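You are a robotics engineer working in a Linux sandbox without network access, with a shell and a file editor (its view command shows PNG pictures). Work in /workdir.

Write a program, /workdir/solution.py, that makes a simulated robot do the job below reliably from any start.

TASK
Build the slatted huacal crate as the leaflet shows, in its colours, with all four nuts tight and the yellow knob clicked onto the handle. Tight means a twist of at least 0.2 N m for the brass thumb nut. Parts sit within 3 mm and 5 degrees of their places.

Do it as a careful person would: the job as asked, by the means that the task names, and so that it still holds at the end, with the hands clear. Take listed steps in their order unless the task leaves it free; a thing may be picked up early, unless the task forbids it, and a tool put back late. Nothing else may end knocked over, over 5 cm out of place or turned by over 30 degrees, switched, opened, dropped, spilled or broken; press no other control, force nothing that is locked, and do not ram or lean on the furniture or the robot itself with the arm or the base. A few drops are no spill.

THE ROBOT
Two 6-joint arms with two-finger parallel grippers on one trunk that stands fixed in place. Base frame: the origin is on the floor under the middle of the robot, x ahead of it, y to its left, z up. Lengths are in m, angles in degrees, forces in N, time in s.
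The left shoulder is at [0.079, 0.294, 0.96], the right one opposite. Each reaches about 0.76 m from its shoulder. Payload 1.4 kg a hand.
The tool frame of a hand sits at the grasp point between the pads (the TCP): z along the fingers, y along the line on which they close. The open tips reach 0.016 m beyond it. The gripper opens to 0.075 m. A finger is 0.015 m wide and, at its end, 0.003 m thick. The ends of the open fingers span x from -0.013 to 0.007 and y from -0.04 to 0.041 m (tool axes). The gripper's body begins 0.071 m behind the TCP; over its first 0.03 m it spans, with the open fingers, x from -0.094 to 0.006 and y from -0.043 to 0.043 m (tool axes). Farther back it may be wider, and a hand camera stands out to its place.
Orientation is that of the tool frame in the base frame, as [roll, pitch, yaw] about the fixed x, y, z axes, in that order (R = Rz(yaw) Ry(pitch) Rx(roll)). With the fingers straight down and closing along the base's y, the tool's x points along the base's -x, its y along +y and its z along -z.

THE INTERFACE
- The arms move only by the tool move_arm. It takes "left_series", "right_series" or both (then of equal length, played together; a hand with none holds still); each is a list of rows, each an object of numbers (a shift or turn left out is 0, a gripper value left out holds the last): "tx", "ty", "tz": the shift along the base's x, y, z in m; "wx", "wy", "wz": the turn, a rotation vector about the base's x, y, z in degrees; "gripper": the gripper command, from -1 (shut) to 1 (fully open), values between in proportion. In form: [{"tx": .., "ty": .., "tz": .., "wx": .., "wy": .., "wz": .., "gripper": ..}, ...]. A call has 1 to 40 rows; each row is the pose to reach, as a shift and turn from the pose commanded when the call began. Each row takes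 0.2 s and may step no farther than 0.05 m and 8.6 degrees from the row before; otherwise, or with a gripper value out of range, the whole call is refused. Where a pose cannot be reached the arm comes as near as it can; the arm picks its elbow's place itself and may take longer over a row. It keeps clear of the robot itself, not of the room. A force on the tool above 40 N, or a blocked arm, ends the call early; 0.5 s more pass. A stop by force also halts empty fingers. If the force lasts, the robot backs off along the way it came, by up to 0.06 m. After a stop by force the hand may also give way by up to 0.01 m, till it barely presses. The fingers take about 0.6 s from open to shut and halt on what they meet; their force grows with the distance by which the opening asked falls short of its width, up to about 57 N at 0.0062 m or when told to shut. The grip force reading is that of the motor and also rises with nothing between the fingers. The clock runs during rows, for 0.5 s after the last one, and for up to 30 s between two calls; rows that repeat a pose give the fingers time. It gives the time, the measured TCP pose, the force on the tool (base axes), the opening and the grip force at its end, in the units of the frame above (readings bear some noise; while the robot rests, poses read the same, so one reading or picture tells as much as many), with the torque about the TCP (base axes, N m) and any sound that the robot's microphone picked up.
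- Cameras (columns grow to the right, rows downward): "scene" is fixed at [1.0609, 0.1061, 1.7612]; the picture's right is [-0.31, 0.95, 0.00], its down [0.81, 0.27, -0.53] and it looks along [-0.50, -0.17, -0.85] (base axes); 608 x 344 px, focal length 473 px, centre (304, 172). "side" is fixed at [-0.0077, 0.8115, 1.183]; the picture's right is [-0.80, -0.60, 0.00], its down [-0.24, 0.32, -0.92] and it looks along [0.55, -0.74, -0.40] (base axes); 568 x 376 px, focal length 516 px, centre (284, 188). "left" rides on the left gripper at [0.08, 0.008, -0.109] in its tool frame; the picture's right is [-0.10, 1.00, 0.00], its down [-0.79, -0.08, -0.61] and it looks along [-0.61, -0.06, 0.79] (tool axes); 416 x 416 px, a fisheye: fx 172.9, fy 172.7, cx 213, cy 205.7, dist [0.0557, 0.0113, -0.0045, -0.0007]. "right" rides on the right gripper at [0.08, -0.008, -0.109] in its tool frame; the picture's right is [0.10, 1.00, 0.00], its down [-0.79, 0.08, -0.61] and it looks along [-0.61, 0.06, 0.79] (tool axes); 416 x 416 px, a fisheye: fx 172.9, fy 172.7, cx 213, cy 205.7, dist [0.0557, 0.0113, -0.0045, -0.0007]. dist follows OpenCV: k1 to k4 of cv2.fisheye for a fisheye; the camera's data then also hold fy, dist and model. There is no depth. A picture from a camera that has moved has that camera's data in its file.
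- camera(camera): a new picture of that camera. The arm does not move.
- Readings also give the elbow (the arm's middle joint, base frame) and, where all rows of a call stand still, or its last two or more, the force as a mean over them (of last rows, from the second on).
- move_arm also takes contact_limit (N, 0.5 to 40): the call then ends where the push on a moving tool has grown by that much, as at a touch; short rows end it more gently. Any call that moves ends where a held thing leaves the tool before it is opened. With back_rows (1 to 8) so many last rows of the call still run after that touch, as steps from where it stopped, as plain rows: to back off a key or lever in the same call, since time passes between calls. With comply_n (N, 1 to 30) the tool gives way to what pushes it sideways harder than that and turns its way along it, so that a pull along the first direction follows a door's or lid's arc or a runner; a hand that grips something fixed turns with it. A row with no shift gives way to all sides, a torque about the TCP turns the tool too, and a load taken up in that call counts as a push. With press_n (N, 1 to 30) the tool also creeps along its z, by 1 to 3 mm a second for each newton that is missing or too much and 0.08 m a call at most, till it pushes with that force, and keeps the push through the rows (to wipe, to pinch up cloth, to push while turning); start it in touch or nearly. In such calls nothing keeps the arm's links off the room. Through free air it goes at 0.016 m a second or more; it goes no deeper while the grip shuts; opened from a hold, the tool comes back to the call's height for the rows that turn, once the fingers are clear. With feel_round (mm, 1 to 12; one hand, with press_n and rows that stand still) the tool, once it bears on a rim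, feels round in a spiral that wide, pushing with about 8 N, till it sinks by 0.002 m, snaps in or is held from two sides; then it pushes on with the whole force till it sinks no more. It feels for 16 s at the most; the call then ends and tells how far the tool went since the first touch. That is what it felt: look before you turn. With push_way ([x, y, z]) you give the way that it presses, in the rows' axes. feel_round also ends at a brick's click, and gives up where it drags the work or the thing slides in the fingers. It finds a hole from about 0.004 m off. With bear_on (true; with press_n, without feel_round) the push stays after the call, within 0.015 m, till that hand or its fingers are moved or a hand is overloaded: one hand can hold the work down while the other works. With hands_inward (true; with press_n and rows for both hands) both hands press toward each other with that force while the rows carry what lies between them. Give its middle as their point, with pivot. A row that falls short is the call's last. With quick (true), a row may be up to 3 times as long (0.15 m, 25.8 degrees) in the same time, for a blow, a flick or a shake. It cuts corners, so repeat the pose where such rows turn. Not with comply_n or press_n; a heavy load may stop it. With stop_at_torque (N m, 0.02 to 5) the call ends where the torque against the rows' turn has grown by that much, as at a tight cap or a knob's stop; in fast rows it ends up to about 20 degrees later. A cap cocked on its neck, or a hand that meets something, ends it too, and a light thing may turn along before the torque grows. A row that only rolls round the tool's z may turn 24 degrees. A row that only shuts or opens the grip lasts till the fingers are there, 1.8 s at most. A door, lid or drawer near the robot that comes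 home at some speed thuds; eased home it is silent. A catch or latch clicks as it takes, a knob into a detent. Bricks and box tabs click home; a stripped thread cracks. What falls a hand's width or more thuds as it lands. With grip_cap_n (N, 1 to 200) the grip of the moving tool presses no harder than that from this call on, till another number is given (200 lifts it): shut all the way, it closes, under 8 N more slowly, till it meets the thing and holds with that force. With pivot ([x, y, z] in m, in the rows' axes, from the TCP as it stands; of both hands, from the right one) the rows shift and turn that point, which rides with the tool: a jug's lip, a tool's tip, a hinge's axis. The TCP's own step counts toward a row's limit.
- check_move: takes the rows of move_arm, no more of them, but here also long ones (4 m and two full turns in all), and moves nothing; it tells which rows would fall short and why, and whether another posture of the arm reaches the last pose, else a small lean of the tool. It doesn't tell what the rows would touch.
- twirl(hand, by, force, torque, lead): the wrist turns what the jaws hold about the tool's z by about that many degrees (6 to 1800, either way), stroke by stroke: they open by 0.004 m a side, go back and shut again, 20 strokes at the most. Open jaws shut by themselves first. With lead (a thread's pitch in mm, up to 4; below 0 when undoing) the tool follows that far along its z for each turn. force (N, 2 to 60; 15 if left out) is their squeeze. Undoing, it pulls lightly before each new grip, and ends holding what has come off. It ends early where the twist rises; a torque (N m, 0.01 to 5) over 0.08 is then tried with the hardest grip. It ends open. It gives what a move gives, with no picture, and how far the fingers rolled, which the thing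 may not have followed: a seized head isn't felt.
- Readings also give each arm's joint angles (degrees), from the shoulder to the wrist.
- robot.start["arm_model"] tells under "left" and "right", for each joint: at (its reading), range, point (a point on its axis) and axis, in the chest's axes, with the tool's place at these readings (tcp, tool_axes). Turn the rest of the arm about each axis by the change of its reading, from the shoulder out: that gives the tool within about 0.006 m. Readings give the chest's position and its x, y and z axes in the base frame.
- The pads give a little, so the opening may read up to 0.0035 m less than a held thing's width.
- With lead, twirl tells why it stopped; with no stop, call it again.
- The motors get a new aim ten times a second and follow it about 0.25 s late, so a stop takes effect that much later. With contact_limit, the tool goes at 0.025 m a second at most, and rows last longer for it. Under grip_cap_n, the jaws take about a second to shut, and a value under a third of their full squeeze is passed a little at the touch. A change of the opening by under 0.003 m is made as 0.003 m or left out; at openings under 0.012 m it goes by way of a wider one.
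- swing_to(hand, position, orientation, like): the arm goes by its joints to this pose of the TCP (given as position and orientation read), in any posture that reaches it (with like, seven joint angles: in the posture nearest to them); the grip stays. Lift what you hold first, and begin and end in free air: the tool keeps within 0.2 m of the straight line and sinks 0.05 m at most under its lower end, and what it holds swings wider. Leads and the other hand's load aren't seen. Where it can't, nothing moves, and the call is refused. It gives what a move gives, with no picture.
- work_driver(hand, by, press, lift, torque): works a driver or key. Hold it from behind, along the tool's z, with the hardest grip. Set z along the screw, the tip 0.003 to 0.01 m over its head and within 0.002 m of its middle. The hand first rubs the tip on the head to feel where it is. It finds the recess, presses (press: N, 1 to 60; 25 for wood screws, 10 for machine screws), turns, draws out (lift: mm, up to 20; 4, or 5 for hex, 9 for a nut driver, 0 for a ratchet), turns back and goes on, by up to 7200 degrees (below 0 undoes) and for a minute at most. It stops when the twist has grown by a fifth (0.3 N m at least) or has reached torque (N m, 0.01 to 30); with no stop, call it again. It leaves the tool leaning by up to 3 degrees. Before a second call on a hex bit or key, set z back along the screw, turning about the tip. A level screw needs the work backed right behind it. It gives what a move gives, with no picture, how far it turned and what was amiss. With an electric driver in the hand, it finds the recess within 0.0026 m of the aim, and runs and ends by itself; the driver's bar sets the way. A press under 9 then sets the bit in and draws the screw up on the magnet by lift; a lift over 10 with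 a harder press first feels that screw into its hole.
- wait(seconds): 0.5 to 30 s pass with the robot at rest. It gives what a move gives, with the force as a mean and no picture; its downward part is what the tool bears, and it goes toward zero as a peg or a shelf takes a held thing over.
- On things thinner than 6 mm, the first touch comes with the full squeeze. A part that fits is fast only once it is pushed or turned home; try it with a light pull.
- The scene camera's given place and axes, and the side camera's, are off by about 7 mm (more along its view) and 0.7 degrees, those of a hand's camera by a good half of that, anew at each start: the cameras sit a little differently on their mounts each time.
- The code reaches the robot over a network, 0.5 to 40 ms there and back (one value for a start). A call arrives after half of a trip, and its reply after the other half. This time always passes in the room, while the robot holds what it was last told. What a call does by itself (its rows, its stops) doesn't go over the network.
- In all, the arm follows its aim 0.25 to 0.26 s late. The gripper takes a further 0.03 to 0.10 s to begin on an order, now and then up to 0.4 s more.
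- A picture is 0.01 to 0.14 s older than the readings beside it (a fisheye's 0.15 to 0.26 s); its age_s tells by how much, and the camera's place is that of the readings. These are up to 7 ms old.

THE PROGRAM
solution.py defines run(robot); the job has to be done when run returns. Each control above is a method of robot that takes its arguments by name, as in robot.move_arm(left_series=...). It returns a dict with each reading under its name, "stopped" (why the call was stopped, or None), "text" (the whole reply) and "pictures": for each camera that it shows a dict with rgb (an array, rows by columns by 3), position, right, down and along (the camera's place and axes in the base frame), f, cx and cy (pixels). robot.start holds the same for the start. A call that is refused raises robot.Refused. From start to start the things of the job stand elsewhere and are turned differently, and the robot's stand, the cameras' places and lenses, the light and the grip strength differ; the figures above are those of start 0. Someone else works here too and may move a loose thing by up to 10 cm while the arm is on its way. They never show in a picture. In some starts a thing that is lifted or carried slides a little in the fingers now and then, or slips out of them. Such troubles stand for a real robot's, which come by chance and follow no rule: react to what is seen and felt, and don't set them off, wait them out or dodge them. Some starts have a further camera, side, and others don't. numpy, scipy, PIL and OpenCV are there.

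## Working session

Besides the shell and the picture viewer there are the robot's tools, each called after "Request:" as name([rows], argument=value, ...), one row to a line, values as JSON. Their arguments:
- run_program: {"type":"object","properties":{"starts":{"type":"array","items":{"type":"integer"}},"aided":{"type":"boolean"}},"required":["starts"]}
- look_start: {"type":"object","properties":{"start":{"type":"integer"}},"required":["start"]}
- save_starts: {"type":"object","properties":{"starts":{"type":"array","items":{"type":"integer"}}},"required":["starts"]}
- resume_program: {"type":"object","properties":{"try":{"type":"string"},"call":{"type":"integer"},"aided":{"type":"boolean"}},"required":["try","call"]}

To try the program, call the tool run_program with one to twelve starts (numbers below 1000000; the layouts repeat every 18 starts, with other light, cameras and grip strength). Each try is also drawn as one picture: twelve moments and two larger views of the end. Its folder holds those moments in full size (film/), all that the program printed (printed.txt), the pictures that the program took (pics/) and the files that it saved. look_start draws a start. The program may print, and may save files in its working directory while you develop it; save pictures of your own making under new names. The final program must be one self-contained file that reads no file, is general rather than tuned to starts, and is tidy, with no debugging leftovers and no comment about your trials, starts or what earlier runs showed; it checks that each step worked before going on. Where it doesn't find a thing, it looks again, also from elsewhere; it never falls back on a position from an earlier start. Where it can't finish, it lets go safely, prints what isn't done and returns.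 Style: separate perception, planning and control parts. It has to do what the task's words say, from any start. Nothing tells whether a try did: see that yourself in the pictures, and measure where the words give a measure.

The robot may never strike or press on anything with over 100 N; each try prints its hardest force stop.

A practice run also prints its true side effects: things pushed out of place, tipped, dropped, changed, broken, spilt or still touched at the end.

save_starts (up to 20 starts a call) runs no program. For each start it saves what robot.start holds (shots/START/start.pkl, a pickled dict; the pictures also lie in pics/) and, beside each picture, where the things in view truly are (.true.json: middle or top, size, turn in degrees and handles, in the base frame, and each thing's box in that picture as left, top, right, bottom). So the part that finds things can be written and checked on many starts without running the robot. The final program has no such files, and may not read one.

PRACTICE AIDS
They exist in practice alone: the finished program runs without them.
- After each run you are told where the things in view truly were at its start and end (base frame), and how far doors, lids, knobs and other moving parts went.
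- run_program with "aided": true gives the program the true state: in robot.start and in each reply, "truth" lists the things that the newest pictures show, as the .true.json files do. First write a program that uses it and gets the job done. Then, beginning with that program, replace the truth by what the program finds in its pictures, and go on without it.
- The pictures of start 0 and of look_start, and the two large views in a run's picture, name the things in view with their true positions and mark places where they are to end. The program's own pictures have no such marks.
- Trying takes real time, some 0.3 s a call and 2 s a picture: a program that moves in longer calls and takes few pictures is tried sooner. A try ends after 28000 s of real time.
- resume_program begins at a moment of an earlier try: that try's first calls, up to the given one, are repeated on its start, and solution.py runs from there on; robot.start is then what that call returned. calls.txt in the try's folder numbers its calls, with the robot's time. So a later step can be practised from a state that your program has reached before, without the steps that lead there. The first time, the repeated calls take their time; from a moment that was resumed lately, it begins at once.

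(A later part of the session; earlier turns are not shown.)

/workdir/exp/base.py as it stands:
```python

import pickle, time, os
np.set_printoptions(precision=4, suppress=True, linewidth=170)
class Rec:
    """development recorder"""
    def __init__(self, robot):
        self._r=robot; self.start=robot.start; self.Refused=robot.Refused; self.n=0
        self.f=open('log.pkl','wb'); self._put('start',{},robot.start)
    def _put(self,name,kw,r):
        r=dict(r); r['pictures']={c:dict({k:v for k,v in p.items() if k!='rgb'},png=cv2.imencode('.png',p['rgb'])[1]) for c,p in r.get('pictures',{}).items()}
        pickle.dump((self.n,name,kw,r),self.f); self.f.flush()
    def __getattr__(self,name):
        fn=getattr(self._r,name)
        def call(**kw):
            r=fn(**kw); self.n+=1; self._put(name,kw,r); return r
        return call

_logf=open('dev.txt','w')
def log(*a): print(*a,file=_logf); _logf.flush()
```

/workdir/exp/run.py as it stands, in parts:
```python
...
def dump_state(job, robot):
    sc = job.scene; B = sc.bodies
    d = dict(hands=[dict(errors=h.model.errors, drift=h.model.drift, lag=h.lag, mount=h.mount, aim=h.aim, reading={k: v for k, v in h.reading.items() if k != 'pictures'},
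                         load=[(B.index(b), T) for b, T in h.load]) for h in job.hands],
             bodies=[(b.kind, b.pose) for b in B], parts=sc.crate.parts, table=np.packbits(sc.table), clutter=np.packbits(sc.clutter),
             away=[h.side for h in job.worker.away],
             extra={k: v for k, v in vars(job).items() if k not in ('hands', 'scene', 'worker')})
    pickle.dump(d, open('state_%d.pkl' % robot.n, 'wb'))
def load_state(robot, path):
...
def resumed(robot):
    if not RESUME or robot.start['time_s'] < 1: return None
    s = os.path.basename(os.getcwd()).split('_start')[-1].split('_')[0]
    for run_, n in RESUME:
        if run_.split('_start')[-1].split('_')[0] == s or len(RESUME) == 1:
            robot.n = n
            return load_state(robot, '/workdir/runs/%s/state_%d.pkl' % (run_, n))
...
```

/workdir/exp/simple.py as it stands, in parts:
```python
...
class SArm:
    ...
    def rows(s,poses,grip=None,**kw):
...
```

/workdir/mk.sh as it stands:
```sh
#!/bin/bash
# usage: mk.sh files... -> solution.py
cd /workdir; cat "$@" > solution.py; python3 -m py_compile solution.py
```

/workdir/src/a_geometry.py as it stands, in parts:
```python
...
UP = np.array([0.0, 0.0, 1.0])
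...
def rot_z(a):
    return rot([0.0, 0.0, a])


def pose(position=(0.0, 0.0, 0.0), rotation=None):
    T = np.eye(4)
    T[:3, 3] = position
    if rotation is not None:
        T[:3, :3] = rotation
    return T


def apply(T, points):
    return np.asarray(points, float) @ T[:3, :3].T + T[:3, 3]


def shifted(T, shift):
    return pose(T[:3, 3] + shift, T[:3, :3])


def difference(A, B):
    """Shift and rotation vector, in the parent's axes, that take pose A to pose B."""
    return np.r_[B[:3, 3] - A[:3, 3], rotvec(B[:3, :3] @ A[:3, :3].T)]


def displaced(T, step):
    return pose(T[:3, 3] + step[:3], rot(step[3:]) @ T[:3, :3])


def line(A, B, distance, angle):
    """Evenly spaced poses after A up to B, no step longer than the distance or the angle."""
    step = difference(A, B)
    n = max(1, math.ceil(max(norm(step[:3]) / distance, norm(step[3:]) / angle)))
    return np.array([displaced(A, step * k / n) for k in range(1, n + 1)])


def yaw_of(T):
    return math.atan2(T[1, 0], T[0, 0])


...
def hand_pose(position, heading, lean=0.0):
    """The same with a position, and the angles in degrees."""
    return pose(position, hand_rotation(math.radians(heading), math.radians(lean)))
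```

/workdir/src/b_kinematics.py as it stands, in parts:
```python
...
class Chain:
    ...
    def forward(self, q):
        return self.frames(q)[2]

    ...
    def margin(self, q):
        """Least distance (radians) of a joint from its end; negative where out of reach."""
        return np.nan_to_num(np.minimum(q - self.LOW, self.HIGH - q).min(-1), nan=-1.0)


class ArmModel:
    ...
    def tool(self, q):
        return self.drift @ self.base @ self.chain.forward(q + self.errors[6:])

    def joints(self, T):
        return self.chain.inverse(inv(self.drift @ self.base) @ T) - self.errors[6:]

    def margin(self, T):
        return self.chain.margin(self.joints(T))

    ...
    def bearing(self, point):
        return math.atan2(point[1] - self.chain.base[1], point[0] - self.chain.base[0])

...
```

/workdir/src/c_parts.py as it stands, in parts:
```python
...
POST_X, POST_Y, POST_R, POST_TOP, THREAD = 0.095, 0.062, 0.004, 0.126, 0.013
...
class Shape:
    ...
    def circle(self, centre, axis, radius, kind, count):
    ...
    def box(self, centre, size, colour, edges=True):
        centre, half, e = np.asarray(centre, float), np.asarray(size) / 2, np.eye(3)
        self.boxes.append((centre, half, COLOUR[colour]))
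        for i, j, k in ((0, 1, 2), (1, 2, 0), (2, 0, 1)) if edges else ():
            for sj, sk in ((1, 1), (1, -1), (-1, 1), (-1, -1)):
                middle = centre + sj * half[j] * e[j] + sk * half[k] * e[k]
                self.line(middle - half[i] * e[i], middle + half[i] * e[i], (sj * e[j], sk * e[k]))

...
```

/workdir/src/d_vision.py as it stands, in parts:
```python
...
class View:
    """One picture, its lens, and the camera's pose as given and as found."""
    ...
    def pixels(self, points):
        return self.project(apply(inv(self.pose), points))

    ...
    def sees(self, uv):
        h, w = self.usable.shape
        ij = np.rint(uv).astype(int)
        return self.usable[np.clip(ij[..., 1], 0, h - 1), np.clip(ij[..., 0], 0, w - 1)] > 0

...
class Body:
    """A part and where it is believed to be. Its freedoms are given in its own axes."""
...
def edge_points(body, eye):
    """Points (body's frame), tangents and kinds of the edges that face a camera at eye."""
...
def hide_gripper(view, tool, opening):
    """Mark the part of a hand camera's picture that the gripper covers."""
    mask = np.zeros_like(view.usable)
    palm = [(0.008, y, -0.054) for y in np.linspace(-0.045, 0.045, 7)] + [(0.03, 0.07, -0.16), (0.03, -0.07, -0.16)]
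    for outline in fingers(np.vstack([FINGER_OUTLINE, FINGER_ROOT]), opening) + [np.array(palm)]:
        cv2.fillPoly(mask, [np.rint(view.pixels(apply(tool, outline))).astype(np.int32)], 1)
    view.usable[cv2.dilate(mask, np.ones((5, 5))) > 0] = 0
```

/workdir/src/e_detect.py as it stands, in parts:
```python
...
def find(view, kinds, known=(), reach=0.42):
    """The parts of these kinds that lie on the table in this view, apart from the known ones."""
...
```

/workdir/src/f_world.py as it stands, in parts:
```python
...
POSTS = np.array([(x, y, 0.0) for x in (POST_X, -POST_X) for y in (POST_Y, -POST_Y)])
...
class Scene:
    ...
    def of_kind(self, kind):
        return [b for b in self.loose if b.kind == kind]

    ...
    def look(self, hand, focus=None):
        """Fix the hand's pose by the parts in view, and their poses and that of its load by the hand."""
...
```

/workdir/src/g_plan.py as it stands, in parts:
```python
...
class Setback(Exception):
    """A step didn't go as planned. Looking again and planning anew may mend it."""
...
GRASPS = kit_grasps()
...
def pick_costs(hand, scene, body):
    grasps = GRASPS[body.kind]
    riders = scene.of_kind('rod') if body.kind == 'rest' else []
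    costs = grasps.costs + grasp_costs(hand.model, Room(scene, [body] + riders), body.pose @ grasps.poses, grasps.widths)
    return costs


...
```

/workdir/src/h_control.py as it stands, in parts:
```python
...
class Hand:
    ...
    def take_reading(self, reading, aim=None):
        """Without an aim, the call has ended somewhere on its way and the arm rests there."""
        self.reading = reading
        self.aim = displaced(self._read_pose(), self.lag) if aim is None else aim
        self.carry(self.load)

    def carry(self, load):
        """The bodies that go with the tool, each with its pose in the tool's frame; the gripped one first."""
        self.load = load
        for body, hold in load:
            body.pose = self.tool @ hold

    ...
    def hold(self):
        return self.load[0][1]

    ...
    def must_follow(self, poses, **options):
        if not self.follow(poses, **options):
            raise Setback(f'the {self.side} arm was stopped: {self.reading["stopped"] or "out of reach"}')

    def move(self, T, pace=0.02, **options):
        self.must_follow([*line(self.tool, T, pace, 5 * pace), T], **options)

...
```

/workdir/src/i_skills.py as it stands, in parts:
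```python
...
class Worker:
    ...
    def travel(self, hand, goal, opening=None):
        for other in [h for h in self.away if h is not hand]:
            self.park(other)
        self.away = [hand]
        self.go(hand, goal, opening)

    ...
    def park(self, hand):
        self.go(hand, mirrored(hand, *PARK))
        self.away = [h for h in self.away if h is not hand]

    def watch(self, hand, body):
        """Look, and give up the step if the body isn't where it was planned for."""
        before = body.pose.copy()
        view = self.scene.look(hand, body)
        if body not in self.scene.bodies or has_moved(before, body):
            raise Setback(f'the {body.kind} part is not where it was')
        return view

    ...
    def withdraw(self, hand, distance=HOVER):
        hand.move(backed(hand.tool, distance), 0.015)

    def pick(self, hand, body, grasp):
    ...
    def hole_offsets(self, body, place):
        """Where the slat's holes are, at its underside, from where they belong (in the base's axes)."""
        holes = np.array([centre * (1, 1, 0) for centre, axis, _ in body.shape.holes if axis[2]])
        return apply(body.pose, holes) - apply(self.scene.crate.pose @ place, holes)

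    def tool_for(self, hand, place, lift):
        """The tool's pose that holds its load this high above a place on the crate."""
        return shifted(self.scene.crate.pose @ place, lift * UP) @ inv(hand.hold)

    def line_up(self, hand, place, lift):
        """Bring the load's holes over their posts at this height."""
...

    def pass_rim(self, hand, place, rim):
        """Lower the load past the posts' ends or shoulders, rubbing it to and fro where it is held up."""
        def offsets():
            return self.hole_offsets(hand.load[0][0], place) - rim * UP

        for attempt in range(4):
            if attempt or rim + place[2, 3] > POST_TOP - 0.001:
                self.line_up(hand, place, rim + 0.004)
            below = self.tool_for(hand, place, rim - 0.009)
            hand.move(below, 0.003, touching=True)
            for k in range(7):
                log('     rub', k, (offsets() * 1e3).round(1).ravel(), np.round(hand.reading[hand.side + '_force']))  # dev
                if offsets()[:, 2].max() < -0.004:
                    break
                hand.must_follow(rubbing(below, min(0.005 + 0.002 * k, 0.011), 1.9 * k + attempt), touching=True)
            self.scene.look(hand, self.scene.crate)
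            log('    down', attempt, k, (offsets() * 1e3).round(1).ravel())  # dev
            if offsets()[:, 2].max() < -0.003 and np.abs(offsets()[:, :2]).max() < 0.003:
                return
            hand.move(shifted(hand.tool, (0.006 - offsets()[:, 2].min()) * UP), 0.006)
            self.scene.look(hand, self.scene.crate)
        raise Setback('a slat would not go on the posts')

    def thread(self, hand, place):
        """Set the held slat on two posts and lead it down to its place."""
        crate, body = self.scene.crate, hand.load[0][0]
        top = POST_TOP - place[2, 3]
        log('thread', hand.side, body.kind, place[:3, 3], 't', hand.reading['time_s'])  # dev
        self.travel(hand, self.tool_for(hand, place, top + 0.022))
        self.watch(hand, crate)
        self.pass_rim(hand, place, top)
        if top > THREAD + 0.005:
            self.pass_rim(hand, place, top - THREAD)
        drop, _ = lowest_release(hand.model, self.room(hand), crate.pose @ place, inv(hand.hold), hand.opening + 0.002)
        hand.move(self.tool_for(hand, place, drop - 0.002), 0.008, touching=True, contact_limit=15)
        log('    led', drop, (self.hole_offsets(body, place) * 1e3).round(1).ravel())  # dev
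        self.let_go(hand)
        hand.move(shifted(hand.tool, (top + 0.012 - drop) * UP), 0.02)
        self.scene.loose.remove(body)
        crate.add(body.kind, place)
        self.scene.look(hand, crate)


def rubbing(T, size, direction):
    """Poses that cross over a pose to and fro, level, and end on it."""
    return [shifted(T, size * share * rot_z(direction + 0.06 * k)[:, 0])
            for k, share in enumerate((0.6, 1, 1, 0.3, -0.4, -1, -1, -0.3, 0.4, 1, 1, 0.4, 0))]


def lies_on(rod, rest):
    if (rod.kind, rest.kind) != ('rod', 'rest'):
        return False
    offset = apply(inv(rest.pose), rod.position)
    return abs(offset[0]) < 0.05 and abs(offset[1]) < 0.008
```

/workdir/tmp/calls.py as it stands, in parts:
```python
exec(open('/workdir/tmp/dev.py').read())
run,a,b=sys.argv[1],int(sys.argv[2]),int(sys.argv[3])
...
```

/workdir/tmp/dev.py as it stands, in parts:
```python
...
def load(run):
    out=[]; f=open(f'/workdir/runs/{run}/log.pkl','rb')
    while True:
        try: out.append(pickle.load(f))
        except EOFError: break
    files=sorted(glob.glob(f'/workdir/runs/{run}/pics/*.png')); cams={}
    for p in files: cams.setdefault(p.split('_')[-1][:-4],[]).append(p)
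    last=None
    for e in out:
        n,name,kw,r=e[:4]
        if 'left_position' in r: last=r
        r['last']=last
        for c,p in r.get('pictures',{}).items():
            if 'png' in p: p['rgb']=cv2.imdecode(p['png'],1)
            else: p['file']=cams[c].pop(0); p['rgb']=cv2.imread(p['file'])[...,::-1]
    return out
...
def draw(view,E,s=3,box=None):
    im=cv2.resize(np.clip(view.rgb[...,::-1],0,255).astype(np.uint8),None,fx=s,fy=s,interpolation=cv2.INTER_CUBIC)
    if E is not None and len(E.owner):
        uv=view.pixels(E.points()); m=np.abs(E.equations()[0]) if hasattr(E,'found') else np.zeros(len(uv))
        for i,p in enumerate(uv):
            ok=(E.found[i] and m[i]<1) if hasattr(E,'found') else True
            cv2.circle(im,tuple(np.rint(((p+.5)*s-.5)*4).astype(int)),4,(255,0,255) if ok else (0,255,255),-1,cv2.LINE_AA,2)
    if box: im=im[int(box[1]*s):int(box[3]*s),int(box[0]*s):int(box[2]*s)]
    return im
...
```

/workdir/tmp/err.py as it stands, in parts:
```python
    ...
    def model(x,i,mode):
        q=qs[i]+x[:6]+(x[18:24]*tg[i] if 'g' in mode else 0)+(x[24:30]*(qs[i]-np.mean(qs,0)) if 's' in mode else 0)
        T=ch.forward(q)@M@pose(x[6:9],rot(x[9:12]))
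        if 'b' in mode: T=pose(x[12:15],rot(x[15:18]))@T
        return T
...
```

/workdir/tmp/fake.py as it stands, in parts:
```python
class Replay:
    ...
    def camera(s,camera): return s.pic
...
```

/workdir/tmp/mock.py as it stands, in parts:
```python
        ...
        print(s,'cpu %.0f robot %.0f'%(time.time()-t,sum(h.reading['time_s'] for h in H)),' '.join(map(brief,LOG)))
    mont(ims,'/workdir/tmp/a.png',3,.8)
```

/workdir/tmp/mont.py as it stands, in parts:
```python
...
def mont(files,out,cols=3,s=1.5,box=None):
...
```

```bash
cd /workdir; grep "^TRIAL . sho" runs/012_start9/dev.txt | sed 's/TRIAL //; s/ sho//; s/floor [0-9.]* //; s/  */ /g' | awk 'NR<=21 || (NR>35 && NR<=56)' | cut -c1-120
```

```text
1 plain 0 piv 0.6 [-0.4 -0.3 5. -0.4 -0.1 5.1] [5. 5.1] [-0.1 -0.5 -1. -0.1 0.2 -1.7]
1 r3 0 piv 1.4 [-0.4 -0.6 1.6 -0.3 0.1 1.9] [-5.4 -5.4] [ 0.5 -0.3 -5.7 0.5 -0. -2.4]
1 r5 0 piv 1.1 [-0.5 -0.6 3. -0.5 -0.1 1.4] [-4. -3.7] [ 0.3 -0.2 -4.2 0.3 0.1 -1.4]
1 r4y 0 piv 0.2 [-0.1 -0.4 3.1 -0. 0.1 2.2] [-1.9 -1.3] [ 0.6 1.4 -3.6 0.6 1. -2.5]
1 c3y 0 piv 0.7 [-0.2 0.6 4.8 -0.2 0.6 5.8] [-3.1 -2.8] [ 1.5 1.5 -5.2 1.4 0.9 -3. ]
1 tap 1 piv 0.5 [0.8 0.2 3.8 0.8 0.2 4.4] [-4.7 -6.1] [ 1.7 0.6 -9. 1.6 0.2 -8.9]
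1 fast 0 piv 1.1 [-0. -0.5 2.1 0. -0.4 1. ] [-4.5 -4.5] [ 1.4 -0.1 -4.5 1.4 0.2 -2.1]
1 plain 0 piv 1.0 [ 0.2 -0.4 2.8 0.2 -0.5 1.7] [2.8 1.7] [ 1.8 0. -0.7 1.7 -0.4 1.5]
1 r3 0 piv 0.3 [ 0.2 -0.2 2.9 0.2 -0.5 2.1] [-1.8 -1.6] [ 1.4 1.3 -3. 1.4 0.5 -1.8]
1 r5 1 piv 0.0 [-0.2 0.2 6.4 -0.2 0.6 6.6] [-6.5 -6.8] [-0. -0. -8.2 -0. 0.3 -8.6]
1 r4y 0 piv 1.1 [-0.6 -0.3 2.2 -0.6 0.1 1.7] [-4.1 -4.6] [ 1.8 0.4 -4.9 1.7 0.1 -2.3]
1 c3y 0 piv 1.0 [0.3 0.4 2.9 0.3 0.2 2.3] [-4.2 -3.5] [ 0.4 1. -4.1 0.4 1. -1.5]
1 tap 0 piv 0.1 [-0.5 0.4 4. -0.5 0.1 3.6] [-0. 0.9] [ 1.1 1.1 -0.3 1.1 0.9 1. ]
1 fast 0 piv 1.7 [ 0.4 -0.5 3.7 0.4 -0.8 3.7] [-4.3 -4.1] [-0.1 -0.5 -5.3 -0.2 -0.2 -1.5]
1 plain 0 piv 1.6 [0. 0.3 3.7 0. 0.3 3.6] [3.7 3.6] [ 1.7 1. -5.8 1.6 0.9 -2.3]
1 r3 0 piv 0.5 [ 0.8 -0. 0.7 0.8 -0. 0.5] [-4.6 -4.8] [ 1.4 0.8 -4.2 1.5 1.1 -2.5]
1 r5 0 piv 1.1 [0.5 0.4 3.5 0.5 0.6 3.6] [-3.3 -3.1] [ 0.6 0. -4.2 0.6 0.7 -1.6]
1 r4y 1 piv 0.8 [ 0.5 -0.1 4.5 0.5 -0. 4.6] [-8.1 -8.9] [ 0.9 -0.1 -9.5 0.9 -0.2 -8.2]
1 c3y 0 piv 1.7 [-0.1 -0.6 0.7 -0.1 -0.5 1.9] [-3.9 -4.2] [ 1.1 0.1 -6.4 1. -0.4 -2.4]
1 tap 0 piv 0.3 [0.3 0.4 3.9 0.3 0.1 1.7] [-2. -2.2] [ 1.5 1.1 -1.8 1.5 1.1 -2. ]
1 fast 0 piv 2.0 [-0.3 -0. 4.1 -0.3 -0.2 4.2] [-5.3 -5. ] [ 0.9 -0.3 -6.7 0.9 0.8 -2.4]
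3 plain 0 piv 0.1 [0.1 0.6 2.5 0.2 0.6 2.9] [2.5 2.9] [ 0.4 0.2 -4.7 0.8 0.2 -2.9]
3 r3 1 piv 0.2 [ 0.1 0.1 4.3 -0.1 0.1 4.9] [-5.5 -5.2] [ 0.1 -0.6 -5.8 0.3 -0.6 -5.5]
3 r5 1 piv 0.1 [-0.2 0.2 4.9 -0.4 0.2 5.1] [-5.2 -5.7] [-0.1 -1.3 -6.3 0.7 -1.4 -6.8]
3 r4y 1 piv 0.9 [-0. -0.4 5.4 -0.7 -0.4 5.6] [-6.2 -6.3] [ 0.6 -1. -6.5 0.4 -1. -9.6]
3 c3y 0 piv 0.4 [ 0.1 -0.1 3.4 -0.2 -0. 1.4] [-2.8 -1.6] [ 0. -1.1 -4.6 -0.3 -1. -2.3]
3 tap 0 piv 0.1 [ 0.1 -0.3 3. -0.2 -0.3 4.3] [-1.4 -1.1] [ 0.3 -1.3 -3.3 0.4 -1.4 -2.4]
3 fast 1 piv 1.3 [-0.3 -0.6 6.2 -0.3 -0.6 7.3] [-6.2 -5.7] [ 0.2 1. -6.7 0.3 1. -10.3]
3 plain 0 piv 0.2 [ 0.6 -0.2 4.2 0.4 -0.2 3.8] [4.2 3.8] [ 0.7 -1. -1.1 0.7 -1. -0.8]
3 r3 0 piv 0.1 [ 0.1 -0.1 3.8 -0.1 -0.1 4. ] [-1.6 -1.1] [ 0.5 -1.5 -1.2 0.8 -1.5 -0.3]
3 r5 0 piv 0.6 [-0.3 -0.1 4.2 -0.4 -0.1 4.3] [-3.8 -1.7] [-0.6 -0.7 -5.8 -0.3 -0.7 -1.6]
3 r4y 1 piv 1.0 [0.3 0.1 4. 0.1 0.2 4.2] [-6.7 -6.9] [ 0.4 -0.9 -6.7 -0.6 -0.8 -10.5]
3 c3y 0 piv 0.7 [-0.5 -0.4 3.8 -0.4 -0.4 3.6] [-3. -1.4] [ 0.4 -1.2 -5.5 -0.2 -1.2 -1.7]
3 tap 1 piv 0.4 [0.2 0.2 5. 0.7 0.1 5. ] [-6.8 -7.1] [ 0.4 0.1 -8.9 1. 0.1 -9.4]
3 fast 1 piv 0.2 [0.1 0.7 4.5 0. 0.7 3.8] [-2.8 -2.5] [-0.5 -0.8 -5.5 0.1 -0.9 -4.1]
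3 plain 0 piv 0.8 [-0.4 0.3 3.9 -0.7 0.3 3.4] [3.9 3.4] [ 0.5 -1.2 -6. 0.8 -1.1 -0.7]
3 r3 0 piv 0.0 [ 0.2 -0.2 6.1 0.7 -0.2 6.1] [-1.5 -1.1] [ 0.8 -1.4 -1.2 0.7 -1.4 -0.8]
3 r5 1 piv 0.3 [-0.3 0.2 4.1 -0.5 0.2 4.3] [-7.2 -6.7] [-0.2 -1. -9.2 0.8 -1. -7.3]
3 r4y 1 piv 0.5 [-0.2 -0.3 4.1 -0.5 -0.3 4.2] [-5.4 -5.3] [ 0.3 -1.2 -6.1 -0.1 -1.1 -4.7]
3 c3y 0 piv 0.9 [-0.2 -0.2 2.8 -0.5 -0.2 1.9] [-3.5 -2.4] [-0.4 -0.6 -5. -0.2 -0.6 -1. ]
3 tap 0 piv 0.9 [-0.4 0.1 1.1 0.1 0. 1.7] [-3.6 -3.6] [ 0.6 -1.4 -6.2 0.6 -1.4 -2.3]
3 fast 0 piv 0.1 [-0.1 -0.2 2.3 -0.3 -0.2 2.7] [-1.7 -1. ] [ 0.2 -1.2 -3.3 0.5 -1.2 -1.8]
```

```bash
cd /workdir; cat > tmp/t8.py <<'EOF'
import pickle,sys,re,collections
for run in ('012_start1','012_start9'):
    f=open(f'/workdir/runs/{run}/log.pkl','rb'); T={}; F={}
    while True:
        try: n,name,kw,r=pickle.load(f)
        except EOFError: break
        T[n]=[t for t in r.get('truth',[]) if 'slat' in t['name'] and t['centre'][2]>.84]
        if 'left_force' in r: F[n]=r['right_force' if 'right_series' in kw else 'left_force']
    last=None; out=collections.defaultdict(list)
    for l in open(f'/workdir/runs/{run}/dev.txt'):
        if l.startswith('    look'): last=int(l.split()[1])
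        if l.startswith('TRIAL') and ' sho ' in l:
            w=l.split(); t=T[last][0]; z=[float(x) for x in l.split('[')[-1].strip(']\n ').split()]
            out[w[4]].append('%s:%.0f,%.0f=%d,%d F%.0f'%(w[1],z[2],z[5],round(t['foot_top_z'][0]*1e3-853),round(t['foot_top_z'][1]*1e3-867),F[last-1][2]))
    for k in '01': print(run,k,' '.join(out[k]))
EOF
python tmp/t8.py
```

```text
012_start1 0 1:-1,-0=0,0 F3 1:-4,-3=-3,-2 F-0 1:-1,-1=0,0 F5 1:-2,-1=-2,0 F4 1:-3,-3=-3,-1 F0 1:-4,-2=-3,-2 F0 1:-2,-1=-2,0 F4 1:-6,-3=-4,-3 F-0 1:-5,-3=-4,-3 F0 1:-2,-1=-1,0 F5 1:-3,-2=-2,-1 F-0 1:-5,-3=-4,-2 F1 1:-4,-3=-3,-3 F-0 1:-3,-3=-3,-2 F1 3:-2,-2=-5,-4 F-0 3:-6,-3=-8,-7 F-0 3:-1,-2=-4,0 F3 3:-2,-2=-4,-1 F0 3:-0,-2=-4,0 F4 3:-2,-3=-4,-4 F-0 3:-1,-3=-5,0 F3 3:-1,-0=-1,0 F3 3:-0,-2=-3,0 F0 3:-1,-1=-4,0 F3 3:-2,-2=-4,-3 F-0 3:-2,-3=-5,-3 F-0 3:-2,-2=-4,-2 F-1 3:2,-0=-1,2 F2 3:0,-0=-1,1 F2 3:-0,-3=-4,0 F4 3:1,-0=-1,1 F2 3:-1,-4=-4,1 F1 3:-1,-3=-4,-2 F1 3:-1,-8=-7,-4 F-1
012_start1 1 1:-8,-5=-7,-6 F-0 1:-7,-6=-6,-5 F0 1:-8,-6=-6,-6 F-1 1:-7,-7=-6,-6 F0 1:-5,-3=-4,-3 F-1 1:-9,-7=-8,-7 F-1 1:-11,-10=-10,-9 F0 1:-6,-6=-6,-4 F-0 1:-8,-8=-8,-7 F0 1:-7,-5=-7,-6 F-1 1:-6,-3=-5,-4 F1 1:-8,-8=-7,-7 F1 1:-11,-11=-11,-10 F0 1:-9,-8=-8,-7 F1 1:-5,-3=-4,-4 F1 1:-7,-6=-6,-5 F0 1:-8,-5=-7,-6 F-0 1:-6,-4=-5,-4 F-0 1:-6,-3=-5,-5 F-1 1:-7,-3=-6,-5 F-1 1:-8,-6=-6,-5 F-1 3:-6,-4=-6,-6 F0 3:-7,-4=-7,-7 F-0 3:-9,-6=-10,-9 F-0 3:-5,-3=-8,-5 F0 3:-6,-4=-7,-6 F0 3:-4,-4=-6,-5 F1 3:-10,-7=-10,-9 F0 3:-6,-6=-8,-6 F-0 3:-5,-5=-8,-6 F0 3:-4,-3=-6,-5 F0 3:-6,-5=-8,-7 F-0 3:-4,-4=-6,-5 F0 3:-5,-4=-7,-5 F-0 3:-4,-6=-7,-5 F-0 3:-5,-6=-8,-6 F0
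012_start9 0 1:-1,-2=-2,0 F4 1:-6,-2=-7,-5 F1 1:-4,-1=-5,-4 F1 1:-4,-2=-3,-2 F-1 1:-5,-3=-4,-3 F0 1:-4,-2=-5,-4 F-1 1:-1,2=0,0 F4 1:-3,-2=-2,-1 F1 1:-5,-2=-5,-4 F-0 1:-4,-2=-3,-3 F-1 1:-0,1=0,1 F2 1:-5,-2=-5,-4 F0 1:-6,-2=-6,-5 F0 1:-4,-2=-4,-4 F1 1:-4,-2=-4,-3 F0 1:-6,-2=-8,-5 F-0 1:-2,-2=-2,-1 F0 1:-7,-2=-6,-6 F0 1:-5,-2=-5,-4 F0 1:-5,-3=-4,-3 F-1 1:-6,-2=-5,-4 F-0 1:-6,-2=-6,-5 F-1 1:-3,-3=-4,-2 F-1 1:-2,-7=-3,-1 F0 1:-5,-2=-5,-4 F0 1:-6,-2=-6,-4 F0 1:-4,-3=-4,-3 F1 3:-5,-3=-4,-1 F0 3:-5,-2=-4,-2 F-0 3:-3,-2=-3,-1 F0 3:-1,-1=0,0 F4 3:-1,-0=0,0 F3 3:-6,-2=-5,-2 F0 3:-6,-2=-5,-3 F-0 3:-6,-1=-5,0 F4 3:-1,-1=0,0 F5 3:-5,-1=-4,-2 F0 3:-6,-2=-6,-4 F-0 3:-3,-2=-3,-1 F-0 3:-1,2=-1,2 F2 3:-1,-0=-1,0 F4 3:-5,-3=-5,-3 F1 3:-2,-0=-2,0 F5 3:-1,1=0,1 F2 3:-4,-0=-3,0 F3 3:-4,-2=-3,-2 F-0 3:-1,-0=0,0 F4 3:-2,-0=-1,0 F2
012_start9 1 1:-9,-9=-9,-8 F0 1:-8,-9=-8,-7 F-1 1:-10,-8=-9,-8 F-1 1:-8,-7=-8,-7 F1 1:-8,-7=-7,-7 F0 1:-10,-11=-10,-9 F1 1:-8,-6=-8,-7 F-0 1:-5,-3=-4,-4 F0 3:-6,-6=-6,-5 F0 3:-6,-7=-6,-5 F0 3:-6,-10=-6,-6 F0 3:-7,-10=-7,-7 F-0 3:-7,-10=-7,-6 F-0 3:-9,-9=-10,-8 F-1 3:-6,-4=-5,-3 F-0 3:-9,-7=-9,-7 F-1 3:-6,-5=-6,-5 F-1 3:-5,-4=-4,-4 F-0 3:-8,-10=-9,-8 F-0 3:-6,-6=-7,-6 F-0 3:-4,-4=-4,-3 F0 3:-7,-10=-8,-7 F-1
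```

```bash
cd /workdir; python - <<'EOF'
s=open('tmp/t8.py').read()
s=s.replace("for run in","R=collections.defaultdict(str)\nfor run in",1)
s=s.replace("            out[w[4]]","            R[w[3]]+=str(int(t['foot_top_z'][1]<.8665))\n            out[w[4]]").replace("    for k in '01': print(run,k,' '.join(out[k]))","for k,v in R.items(): print(k,v,v.count('1'))")
exec(s)
EOF
```

```text
plain 10001110000011110000 8
r3 00111100001111110010 11
r5 11111010011111111101 16
r4y 11111111111111111111 20
c3y 11111111111111111111 20
tap 11111101111011111110 17
fast 11111111111111111100 18
```

```bash
cd /workdir; python - <<'EOF'
def sub(f,a,b):
    s=open(f).read(); assert a in s,(f,a); open(f,'w').write(s.replace(a,b,1))
s=open('src/i_skills.py').read()
i=s.index('    def pass_rim(self'); j=s.index('    def thread(self')
s=s[:i]+'''    def pass_rim(self, hand, place, rim, wobbles):
        """Lower the load past the posts' ends or shoulders, wobbling it by each of these sizes till it goes."""
        for wobble in wobbles:
            T = self.tool_for(hand, place, rim)
            way = wobbling(T, wobble) if wobble else line(hand.tool, T, 0.002, 1)
            hand.must_follow([*way, *[shifted(T, -depth * UP) for depth in (0.005, 0.009, 0.013, 0.013)]], touching=True)
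            heights = self.hole_offsets(hand.load[0][0], place)[:, 2] - rim
            log('    down', wobble * 1e3, (heights * 1e3).round(1), np.round(hand.reading[hand.side + '_force']))  # dev
            if heights.max() < -0.006:
                return
            hand.move(shifted(hand.tool, (0.006 - heights.min()) * UP), 0.006)
            self.watch(hand, self.scene.crate)
            self.line_up(hand, place, rim + 0.004)
        raise Setback('a slat would not go on the posts')

'''+s[j:]
i=s.index('def rubbing'); j=s.index('def lies_on')
s=s[:i]+'''def wobbling(T, size):
    """Poses that sink through a pose while they cross over it to and fro and twist a little."""
    return [displaced(T, np.r_[size * math.sin(k * math.pi / 3) * rot_z(0.19 * k)[:, 0] + (0.003 - 0.00022 * k) * UP,
                               0, 0, 4.4 * size * math.sin(0.72 * k)]) for k in range(1, 37)]


'''+s[j:]
s=s.replace('''        self.pass_rim(hand, place, top)
        if top > THREAD + 0.005:
            self.pass_rim(hand, place, top - THREAD)
''','''        self.line_up(hand, place, top + 0.004)
        self.pass_rim(hand, place, top, (0, 0, 0.005, 0, 0.005, 0.006))
        self.pass_rim(hand, place, top - THREAD, (0.004, 0.005, 0.004, 0.005, 0.006))
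''')
open('src/i_skills.py','w').write(s)
EOF
cat > exp/e8.py <<'EOF'
import json
def run(robot):
    global RESUME
    RESUME=[('011_start9',729)]
    robot=Rec(robot); job=resumed(robot); sc=job.scene; W=job.worker; left,right=job.hands; crate=sc.crate
    W.park(right)
    # body envelope
    rng=np.random.default_rng(0); out=[]; h=right
    while len(out)<350:
        p=np.array([rng.uniform(.2,.36),rng.uniform(-.55,.12),rng.uniform(.755,.95)])
        T=hand_pose(p,math.degrees(h.model.bearing(p))+rng.uniform(-110,110),rng.uniform(-35,60))
        if h.model.margin(T)<.09: continue
        q=h.model.joints(T); N=h.model.chain.forward(q); rows=[]
        for A in (shifted(N,(.05,0,.04)),N):
            st=difference(h.aim,A); rows.append(dict(zip(('tx','ty','tz','wx','wy','wz'),np.r_[st[:3],np.degrees(st[3:])].tolist())))
        try: t=robot._r.check_move(right_series=rows)['text']
        except robot.Refused as e: t='REF '+str(e)
        out.append((q.tolist(),t))
    json.dump(out,open('env.json','w'))
    h=left
    g=GRASPS['nut']; vertical=np.flatnonzero(g.costs==0)
    c,body,k=min(((pick_costs(h,sc,b)[k],b,k) for b in sc.of_kind('nut') for k in vertical),key=lambda o:o[0])
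    log('nut cost',c); W.pick(h,body,k)
    P=apply(crate.pose,POSTS); post=max(range(4),key=lambda i:P[i,0]+P[i,1])
    def place_for(heading):
        R=(hand_pose((0,0,0),heading,0)@h.hold)[:3,:3]
        return pose(POSTS[post]+UP*(POST_TOP-THREAD),rot_z(yaw_of(R)-yaw_of(crate.pose)))
    place=place_for(10)
    W.travel(h,W.tool_for(h,place,THREAD+.022)); W.watch(h,crate); W.line_up(h,place,THREAD+.004)
    for d in (0,-.003,-.006,-.009):
        h.move(W.tool_for(h,place,THREAD+d),.002,touching=True); log('d',d,(W.hole_offsets(body,place)*1e3).round(1),h.reading['left_force'])
    sc.look(h,crate); dump_state(job,robot); log('state',robot.n)
    for by,lead in ((180,None),(360,1.25),(1080,1.25)):
        kw=dict(lead=lead) if lead else {}
        r=robot.twirl(hand='left',by=by,force=15,**kw); h.carry([]); h.take_reading(r)
        log('twirl',by,r['time_s'],r['stopped'],[l for l in r['text'].split('\n') if not l.startswith(('right_','chest','left_elbow'))]); log((apply(inv(crate.pose),h.tool[:3,3])*1e3).round(1))
        robot.camera(camera='left')
    W.withdraw(h); robot.camera(camera='left'); robot.camera(camera='scene')
EOF
./mk.sh src/[a-j]_*.py exp/base.py exp/run.py exp/e8.py
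```

```text
(no output)
```

Request:
resume_program(try="011_start9", call=729, aided=true)

```text
start 9: the program crashed; ended at 986 s after 379 calls; force stops 0; side effects: none; picture: runs/013_start9/film.png
truly, at the start (base frame, m): huacal floor middle [0.537, -0.002, 0.803], turned 43.0 degrees; short slat middle [0.549, -0.172, 0.747], turned -2.0 degrees; short slat middle [0.554, -0.23, 0.747], turned -2.0 degrees; red slat middle [0.584, 0.317, 0.747], turned 4.0 degrees; red slat middle [0.529, 0.166, 0.747], turned -3.0 degrees; short slat middle [0.557, -0.28, 0.747], turned -3.0 degrees; short slat middle [0.537, -0.329, 0.747], turned 5.0 degrees; white slat middle [0.515, 0.218, 0.747], turned 0.0 degrees; white slat middle [0.545, 0.419, 0.747], turned 5.0 degrees; short slat middle [0.659, -0.413, 0.747], turned -176.0 degrees; short slat middle [0.478, -0.403, 0.747], turned -15.0 degrees; green slat middle [0.572, 0.52, 0.747], turned 162.0 degrees; green slat middle [0.537, 0.265, 0.747], turned 2.0 degrees; blue handle end middle [0.413, -0.257, 0.773], turned -105.0 degrees; blue handle end middle [0.346, -0.216, 0.773], turned 98.0 degrees; wooden handle rod middle [0.356, 0.092, 0.758], turned -172.0 degrees
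truly, at the end (base frame, m): huacal floor middle [0.37, -0.015, 0.803], turned 85.0 degrees; short slat middle [0.362, -0.11, 0.791], turned -5.0 degrees; short slat middle [0.38, 0.079, 0.791], turned -5.0 degrees; red slat middle [0.433, -0.02, 0.777], turned -95.0 degrees; red slat middle [0.309, -0.011, 0.777], turned -95.0 degrees; short slat middle [0.362, -0.11, 0.763], turned -5.0 degrees; short slat middle [0.362, -0.111, 0.819], turned -5.0 degrees; white slat middle [0.309, -0.009, 0.805], turned -95.0 degrees; white slat middle [0.433, -0.022, 0.805], turned -95.0 degrees; short slat middle [0.378, 0.08, 0.819], turned 175.0 degrees; short slat middle [0.379, 0.08, 0.763], turned -5.0 degrees; green slat middle [0.432, -0.022, 0.833], turned 85.0 degrees; green slat middle [0.309, -0.011, 0.833], turned -95.0 degrees; blue handle end middle [0.363, -0.109, 0.873], turned -5.0 degrees; blue handle end middle [0.379, 0.079, 0.873], turned 175.0 degrees; wooden handle rod middle [0.297, -0.312, 0.758], turned 0.0 degrees
Traceback (most recent call last):
  File "solution.py", line 2022, in run
    W.withdraw(h); robot.camera(camera='left'); robot.camera(camera='scene')
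    ~~~~~~~~~~^^^
  File "solution.py", line 1650, in withdraw
    hand.move(backed(hand.tool, distance), 0.015)
    ~~~~~~~~~^^^^^^^^^^^^^^^^^^^^^^^^^^^^^^^^^^^^
  File "solution.py", line 1569, in move
    self.must_follow([*line(self.tool, T, pace, 5 * pace), T], **options)
    ~~~~~~~~~~~~~~~~^^^^^^^^^^^^^^^^^^^^^^^^^^^^^^^^^^^^^^^^^^^^^^^^^^^^^
  File "solution.py", line 1566, in must_follow
    raise Setback(f'the {self.side} arm was stopped: {self.reading["stopped"] or "out of reach"}')
<run_path>.Setback: the left arm was stopped: out of reach
```

```bash
cd /workdir; cut -c1-700 runs/013_start9/dev.txt; python - <<'EOF'
import json,collections,re
d=json.load(open('/workdir/runs/013_start9/env.json'))
c=collections.Counter(re.sub(r'[-\d.]+','#',t)[:200] for q,t in d)
for k,v in c.most_common(6): print(v,repr(k))
EOF
```

```text
nut cost 0.0
pick left nut [0.4   0.299 0.74 ] grasp 0.0 0.0 True t 803.2
    look 732 [-2.2 -0.6  2.2] 0.27 flo33/63 *nut51/53
    look 735 [-0.1  0.1  1. ] 0.08 flo12/21 *nut47/54
    at [-0.1 -0.1 -0.1]
    width 0.0257 0.026
    look 744 [-0.1  1.2 -1.9] 0.3 *flo510/860
      load 15/36 [ 2.3  0.1 -1.6] [-0.  -5.3 -0. ]
    over [ 3.5 -0.9 23.9]
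    look 746 [-0.1 -0.3  0.4] 0.09 *flo464/847
      load 14/36 [-0.4 -0.1  0.1] [ 0.  -0.2  0. ]
    over [ 0.5 -0.6  3.2]
d 0 [[-0.6  0.2 13.9]] [1.5, -1.2, 0.4]
d -0.003 [[-0.5  0.1 13.6]] [0.4, -0.7, 2.4]
d -0.006 [[ 0.1  0.3 13.4]] [1.2, -1.8, 3.9]
d -0.009 [[ 0.1 -0.5 13.4]] [1.3, -1.1, 4.8]
    look 751 [ 0.1  0.5 -0.9] 0.21 *flo456/835
      load 18/36 [ 2.7  0.  -2. ] [ 0.  -6.6 -0. ]
state 751
twirl 180 980.8 the grip shut on nothing ['time_s: 980.8', 'left_position: [0.4411, 0.0696, 0.8835]', 'left_orientation: [-174.7, 3.9, 86.6]', 'left_force: [1.2, 0.1, 0.0]', 'left_mean force: [-0.19, 0.0, -0.2]', 'left_torque: [-0.02, 0.0, 0.0]', 'left_grip_width: 0.0', 'left_grip_force: 7.6', 'left_joint angles: [33.8, 51.2, 0.0, 52.5, 78.9, 84.0, -60.0]', 'heard: thud', 'fingers rolled: 140.0', 'strokes: 2', 'stopped: the grip shut on nothing']
[ 92.9 -64.3 144.2]
twirl 360 982.9 the jaws are shut, and hold nothing ['time_s: 982.9', 'left_position: [0.4411, 0.0695, 0.8835]', 'left_orientation: [-174.7, 3.9, 86.6]', 'left_force: [-0.5, -0.7, 0.3]', 'left_mean force: [-0.24, -0.06, -0.29]', 'left_torque: [0.04, 0.02, -0.03]', 'left_grip_width: 0.0', 'left_grip_force: 7.9', 'left_joint angles: [33.8, 51.2, 0.0, 52.5, 78.9, 84.0, -60.0]', 'fingers rolled: 0.0', 'strokes: 0', 'stopped: the jaws are shut, and hold nothing']
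[ 92.8 -64.3 144.2]
twirl 1080 984.9 the jaws are shut, and hold nothing ['time_s: 984.9', 'left_position: [0.4411, 0.0695, 0.8835]', 'left_orientation: [-174.7, 3.9, 86.6]', 'left_force: [-0.3, 0.1, 0.5]', 'left_mean force: [-0.17, -0.16, 0.02]', 'left_torque: [0.02, 0.01, 0.0]', 'left_grip_width: 0.0', 'left_grip_force: 7.8', 'left_joint angles: [33.8, 51.2, 0.0, 52.5, 78.9, 84.0, -60.0]', 'fingers rolled: 0.0', 'strokes: 0', 'stopped: the jaws are shut, and hold nothing']
[ 92.8 -64.3 144.2]
290 'every row is in reach'
34 "right hand would fall short: row # (row #: the arm would meet the robot's body; short by # m and # degrees; no clear posture reaches the last pose from here; it does with the tool turned by [#, #, #] "
16 'right hand would fall short: row # (row #: joint # at its end (# is at the shoulder); short by # m and # degrees; another posture of the arm reaches the last pose)'
7 'right hand would fall short: row #, # (row #: joint # at its end (# is at the shoulder); short by # m and # degrees; another posture of the arm reaches the last pose)'
2 "right hand would fall short: row #, # (row #: the arm would meet the robot's body; short by # m and # degrees; no clear posture reaches the last pose from here; it does with the tool turned by [#, #, "
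1 "right hand would fall short: row #, # (row #: the arm would meet the robot's body; short by # m and # degrees; no clear posture reaches the last pose from here)"
```

```bash
cd /workdir; cat > tmp/pics.py <<'EOF'
exec(open('/workdir/tmp/dev.py').read())
run=sys.argv[1]; s=float(sys.argv[2]); cols=int(sys.argv[3]); box=[int(x) for x in sys.argv[4].split(',')] if ',' in sys.argv[4] else None
want=[int(x) for x in sys.argv[5:]]; ims=[]
f=open(f'/workdir/runs/{run}/log.pkl','rb')
while True:
    try: n,name,kw,r=pickle.load(f)
    except EOFError: break
    if n in want and r['pictures']:
        im=cv2.imdecode(list(r['pictures'].values())[0]['png'],1)[...,::-1]
        if box: im=im[box[1]:box[3],box[0]:box[2]]
        im=np.ascontiguousarray(cv2.resize(im,None,fx=s,fy=s,interpolation=cv2.INTER_CUBIC)); cv2.putText(im,str(n),(3,14),0,.5,(0,255,255),1); ims.append(im)
mont(ims,'/workdir/tmp/a.png',cols,1)
EOF
python tmp/pics.py 013_start9 3 2 130,110,300,260 735 744 746 751 753
```

```text
(no output)
```

View /workdir/tmp/a.png

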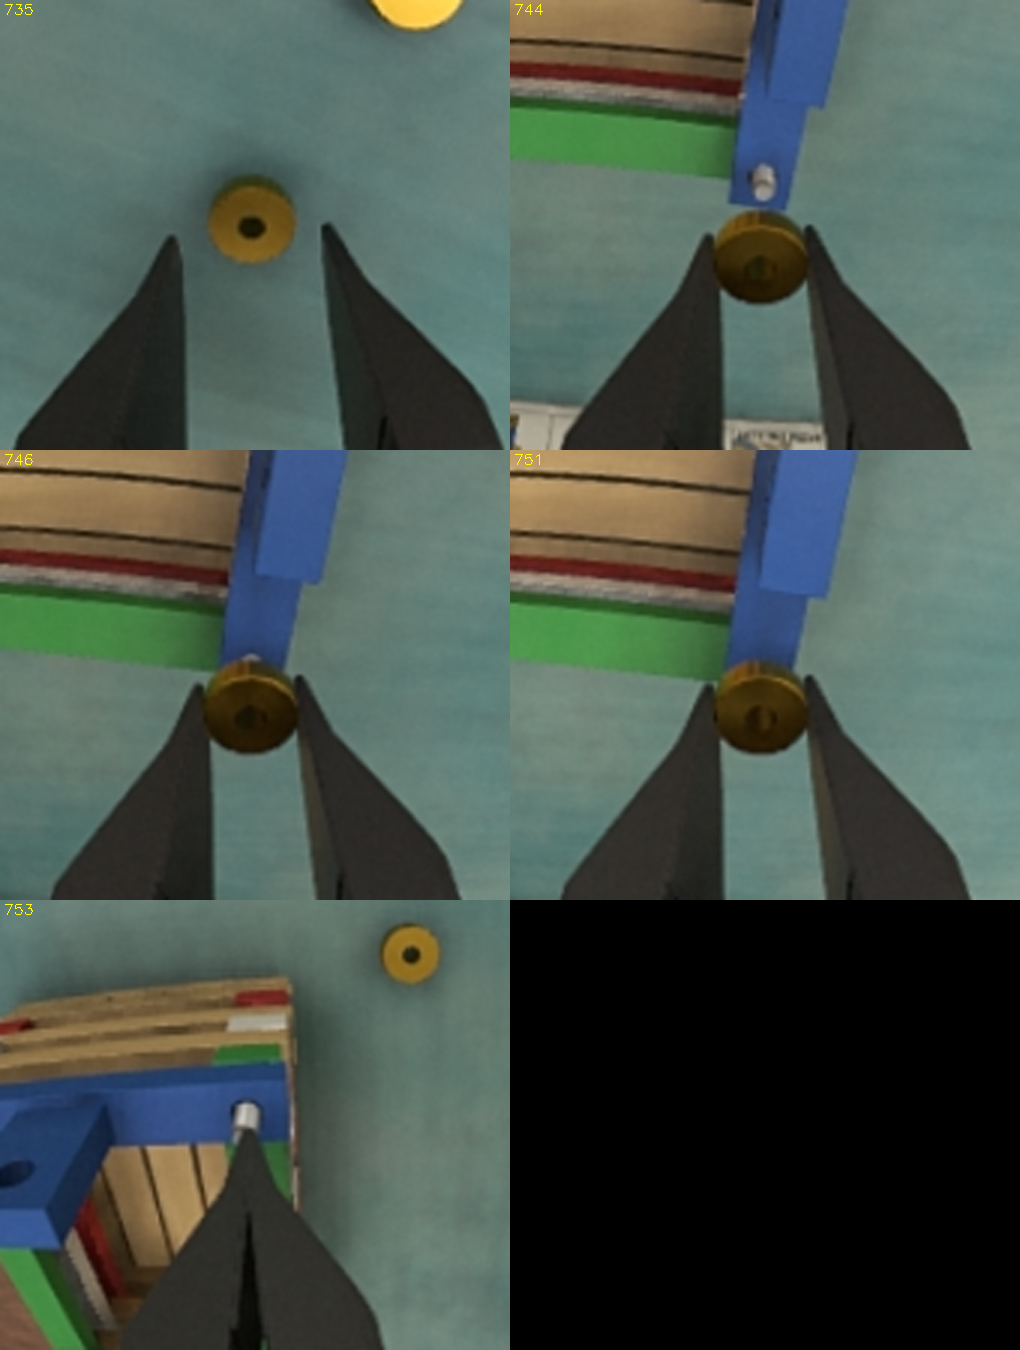

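```bash
cd /workdir; cat >> tmp/dev.py <<'EOF'
def log(*a): print(*a)
class _R:
    n=0; start={'time_s':0}
def state(run,n):
    exec(open('/workdir/exp/run.py').read(),globals())
    return load_state(_R(),f'/workdir/runs/{run}/state_{n}.pkl')
def view_at(L,n,hand):
    e=[e for e in L if e[0]==n][0]; hand.reading=e[3]['last']
    v=View(e[3]['pictures'][hand.side]); v.pose=hand.tool@hand.mount; hide_gripper(v,hand.tool,hand.opening); return v
def wire(im,v,body,s,box,col):
    p,_,_=edge_points(body,v.pose[:3,3])
    for u in v.pixels(apply(body.pose,p)): cv2.circle(im,tuple(np.rint(((u-box[:2]+.5)*s-.5)*4).astype(int)),5,col,-1,cv2.LINE_AA,2)
EOF
python - <<'EOF'
exec(open('/workdir/tmp/dev.py').read())
L=load('013_start9'); J=state('013_start9',751); h=J.hands[0]; ims=[]; box=np.array([175,160,255,225]); s=7
print('hold',h.hold[:3,3]*1e3, np.degrees(np.arccos(-h.hold[2,2])))
for n in (735,744,751):
    v=view_at(L,n,h); im=draw(v,None,s,box); im=np.ascontiguousarray(np.clip(255*(im/255.)**.6,0,255).astype(np.uint8))
    nut=Body('nut',h.tool@inv(GRASPS['nut'].poses[0]))
    if n==735:
        nut=find(v,['nut'])[0:3]; nut=min(nut,key=lambda b:norm(b.position-h.tool[:3,3])); print(apply(inv(h.tool),nut.position)*1e3)
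    wire(im,v,nut,s,box,(255,0,255))
    if n>735: wire(im,v,Body('nut',h.tool@h.hold),s,box,(0,255,255))
    ims.append(im)
mont(ims,'/workdir/tmp/a.png',3,.8)
EOF
```

```text
hold [-5.641  0.167 21.132] 11.76845028136682Traceback (most recent call last):
  File "<stdin>", line 5, in <module>
  File "<string>", line 39, in draw
ValueError: The truth value of an array with more than one element is ambiguous. Use a.any() or a.all()
```

```bash
cd /workdir; sed -i 's/    if box: im=im\[int/    if box is not None: im=im[int/' tmp/dev.py; python - <<'EOF'
exec(open('/workdir/tmp/dev.py').read())
L=load('013_start9'); J=state('013_start9',751); h=J.hands[0]; ims=[]; box=np.array([175,160,255,225]); s=7
for n in (735,744,751):
    v=view_at(L,n,h); im=draw(v,None,s,box); im=np.ascontiguousarray(np.clip(255*(im/255.)**.6,0,255).astype(np.uint8))
    nut=Body('nut',h.tool@inv(GRASPS['nut'].poses[0]))
    if n==735:
        nut=find(v,['nut'])[0:3]; nut=min(nut,key=lambda b:norm(b.position-h.tool[:3,3])); print(apply(inv(h.tool),nut.position)*1e3)
    wire(im,v,nut,s,box,(255,0,255))
    if n>735: wire(im,v,Body('nut',h.tool@h.hold),s,box,(0,255,255))
    ims.append(im)
mont(ims,'/workdir/tmp/a.png',3,.8)
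EOF
```

```text
[-0.848  0.448 39.213]
```

View /workdir/tmp/a.png

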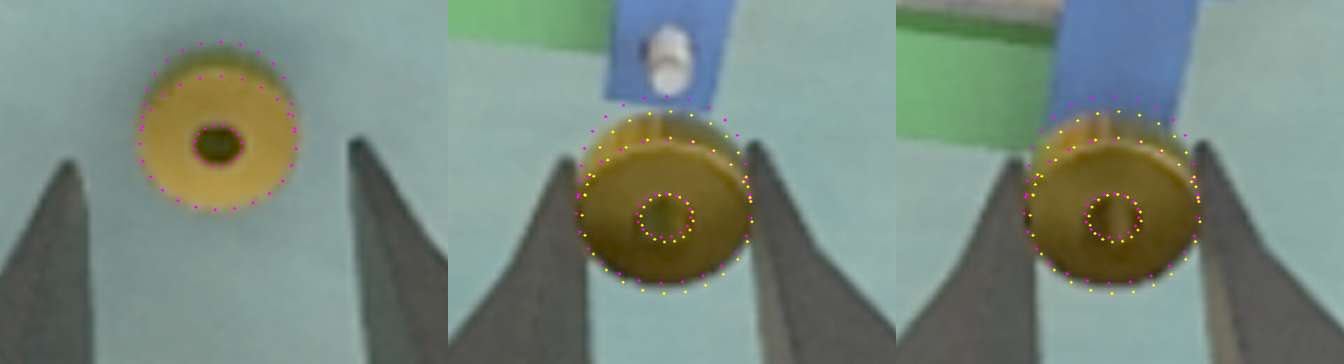

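```bash
cd /workdir; python - <<'EOF'
exec(open('/workdir/tmp/dev.py').read())
run='011_start9'; L=load(run); ims=[]; cands=[]
steps=sorted(int(f.split('_')[-1][:-4]) for f in glob.glob(f'runs/{run}/state_*.pkl'))
for a,b in zip(steps[3:],steps[4:]):
    J=state(run,b)
    for e in L:
        if a<e[0]<=b and e[1]=='camera':
            h=J.hands[e[2]['camera']=='right']; h.reading=e[3]['last']; C=h.tool@h.mount
            for body in J.scene.of_kind('nut')+J.scene.of_kind('knob'):
                d=C[:3,3]-body.position; el=np.degrees(np.arcsin(d[2]/norm(d)))
                if norm(d)<.2 and apply(inv(C),body.position)[2]>.6*norm(d): cands.append((body.kind,el,norm(d),e[0],h,body))
for kind in ('nut','knob'):
  got=0
  for _,el,d,n,h,body in sorted([c for c in cands if c[0]==kind],key=lambda c:c[1])[::2]:
    v=view_at(L,n,h); u=v.pixels(body.position+.006*UP)
    if not v.sees(u) or got>=4: continue
    got+=1; box=np.r_[u-18,u+18].astype(int); im=draw(v,None,9,box); im=np.ascontiguousarray(np.clip(255*(im/255.)**.7,0,255).astype(np.uint8))
    wire(im,v,body,9,box,(255,0,255)); cv2.putText(im,'%d el%.0f d%.2f'%(n,el,d),(3,14),0,.5,(0,0,0),1); ims.append(im)
mont(ims,'/workdir/tmp/a.png',4,1)
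EOF
```

```text
Traceback (most recent call last):
  File "<stdin>", line 5, in <module>
  File "<string>", line 50, in state
  File "<string>", line 12, in load_state
FileNotFoundError: [Errno 2] No such file or directory: '/workdir/runs/<function run at 0x7f3c9791d440>/state_121.pkl'
```

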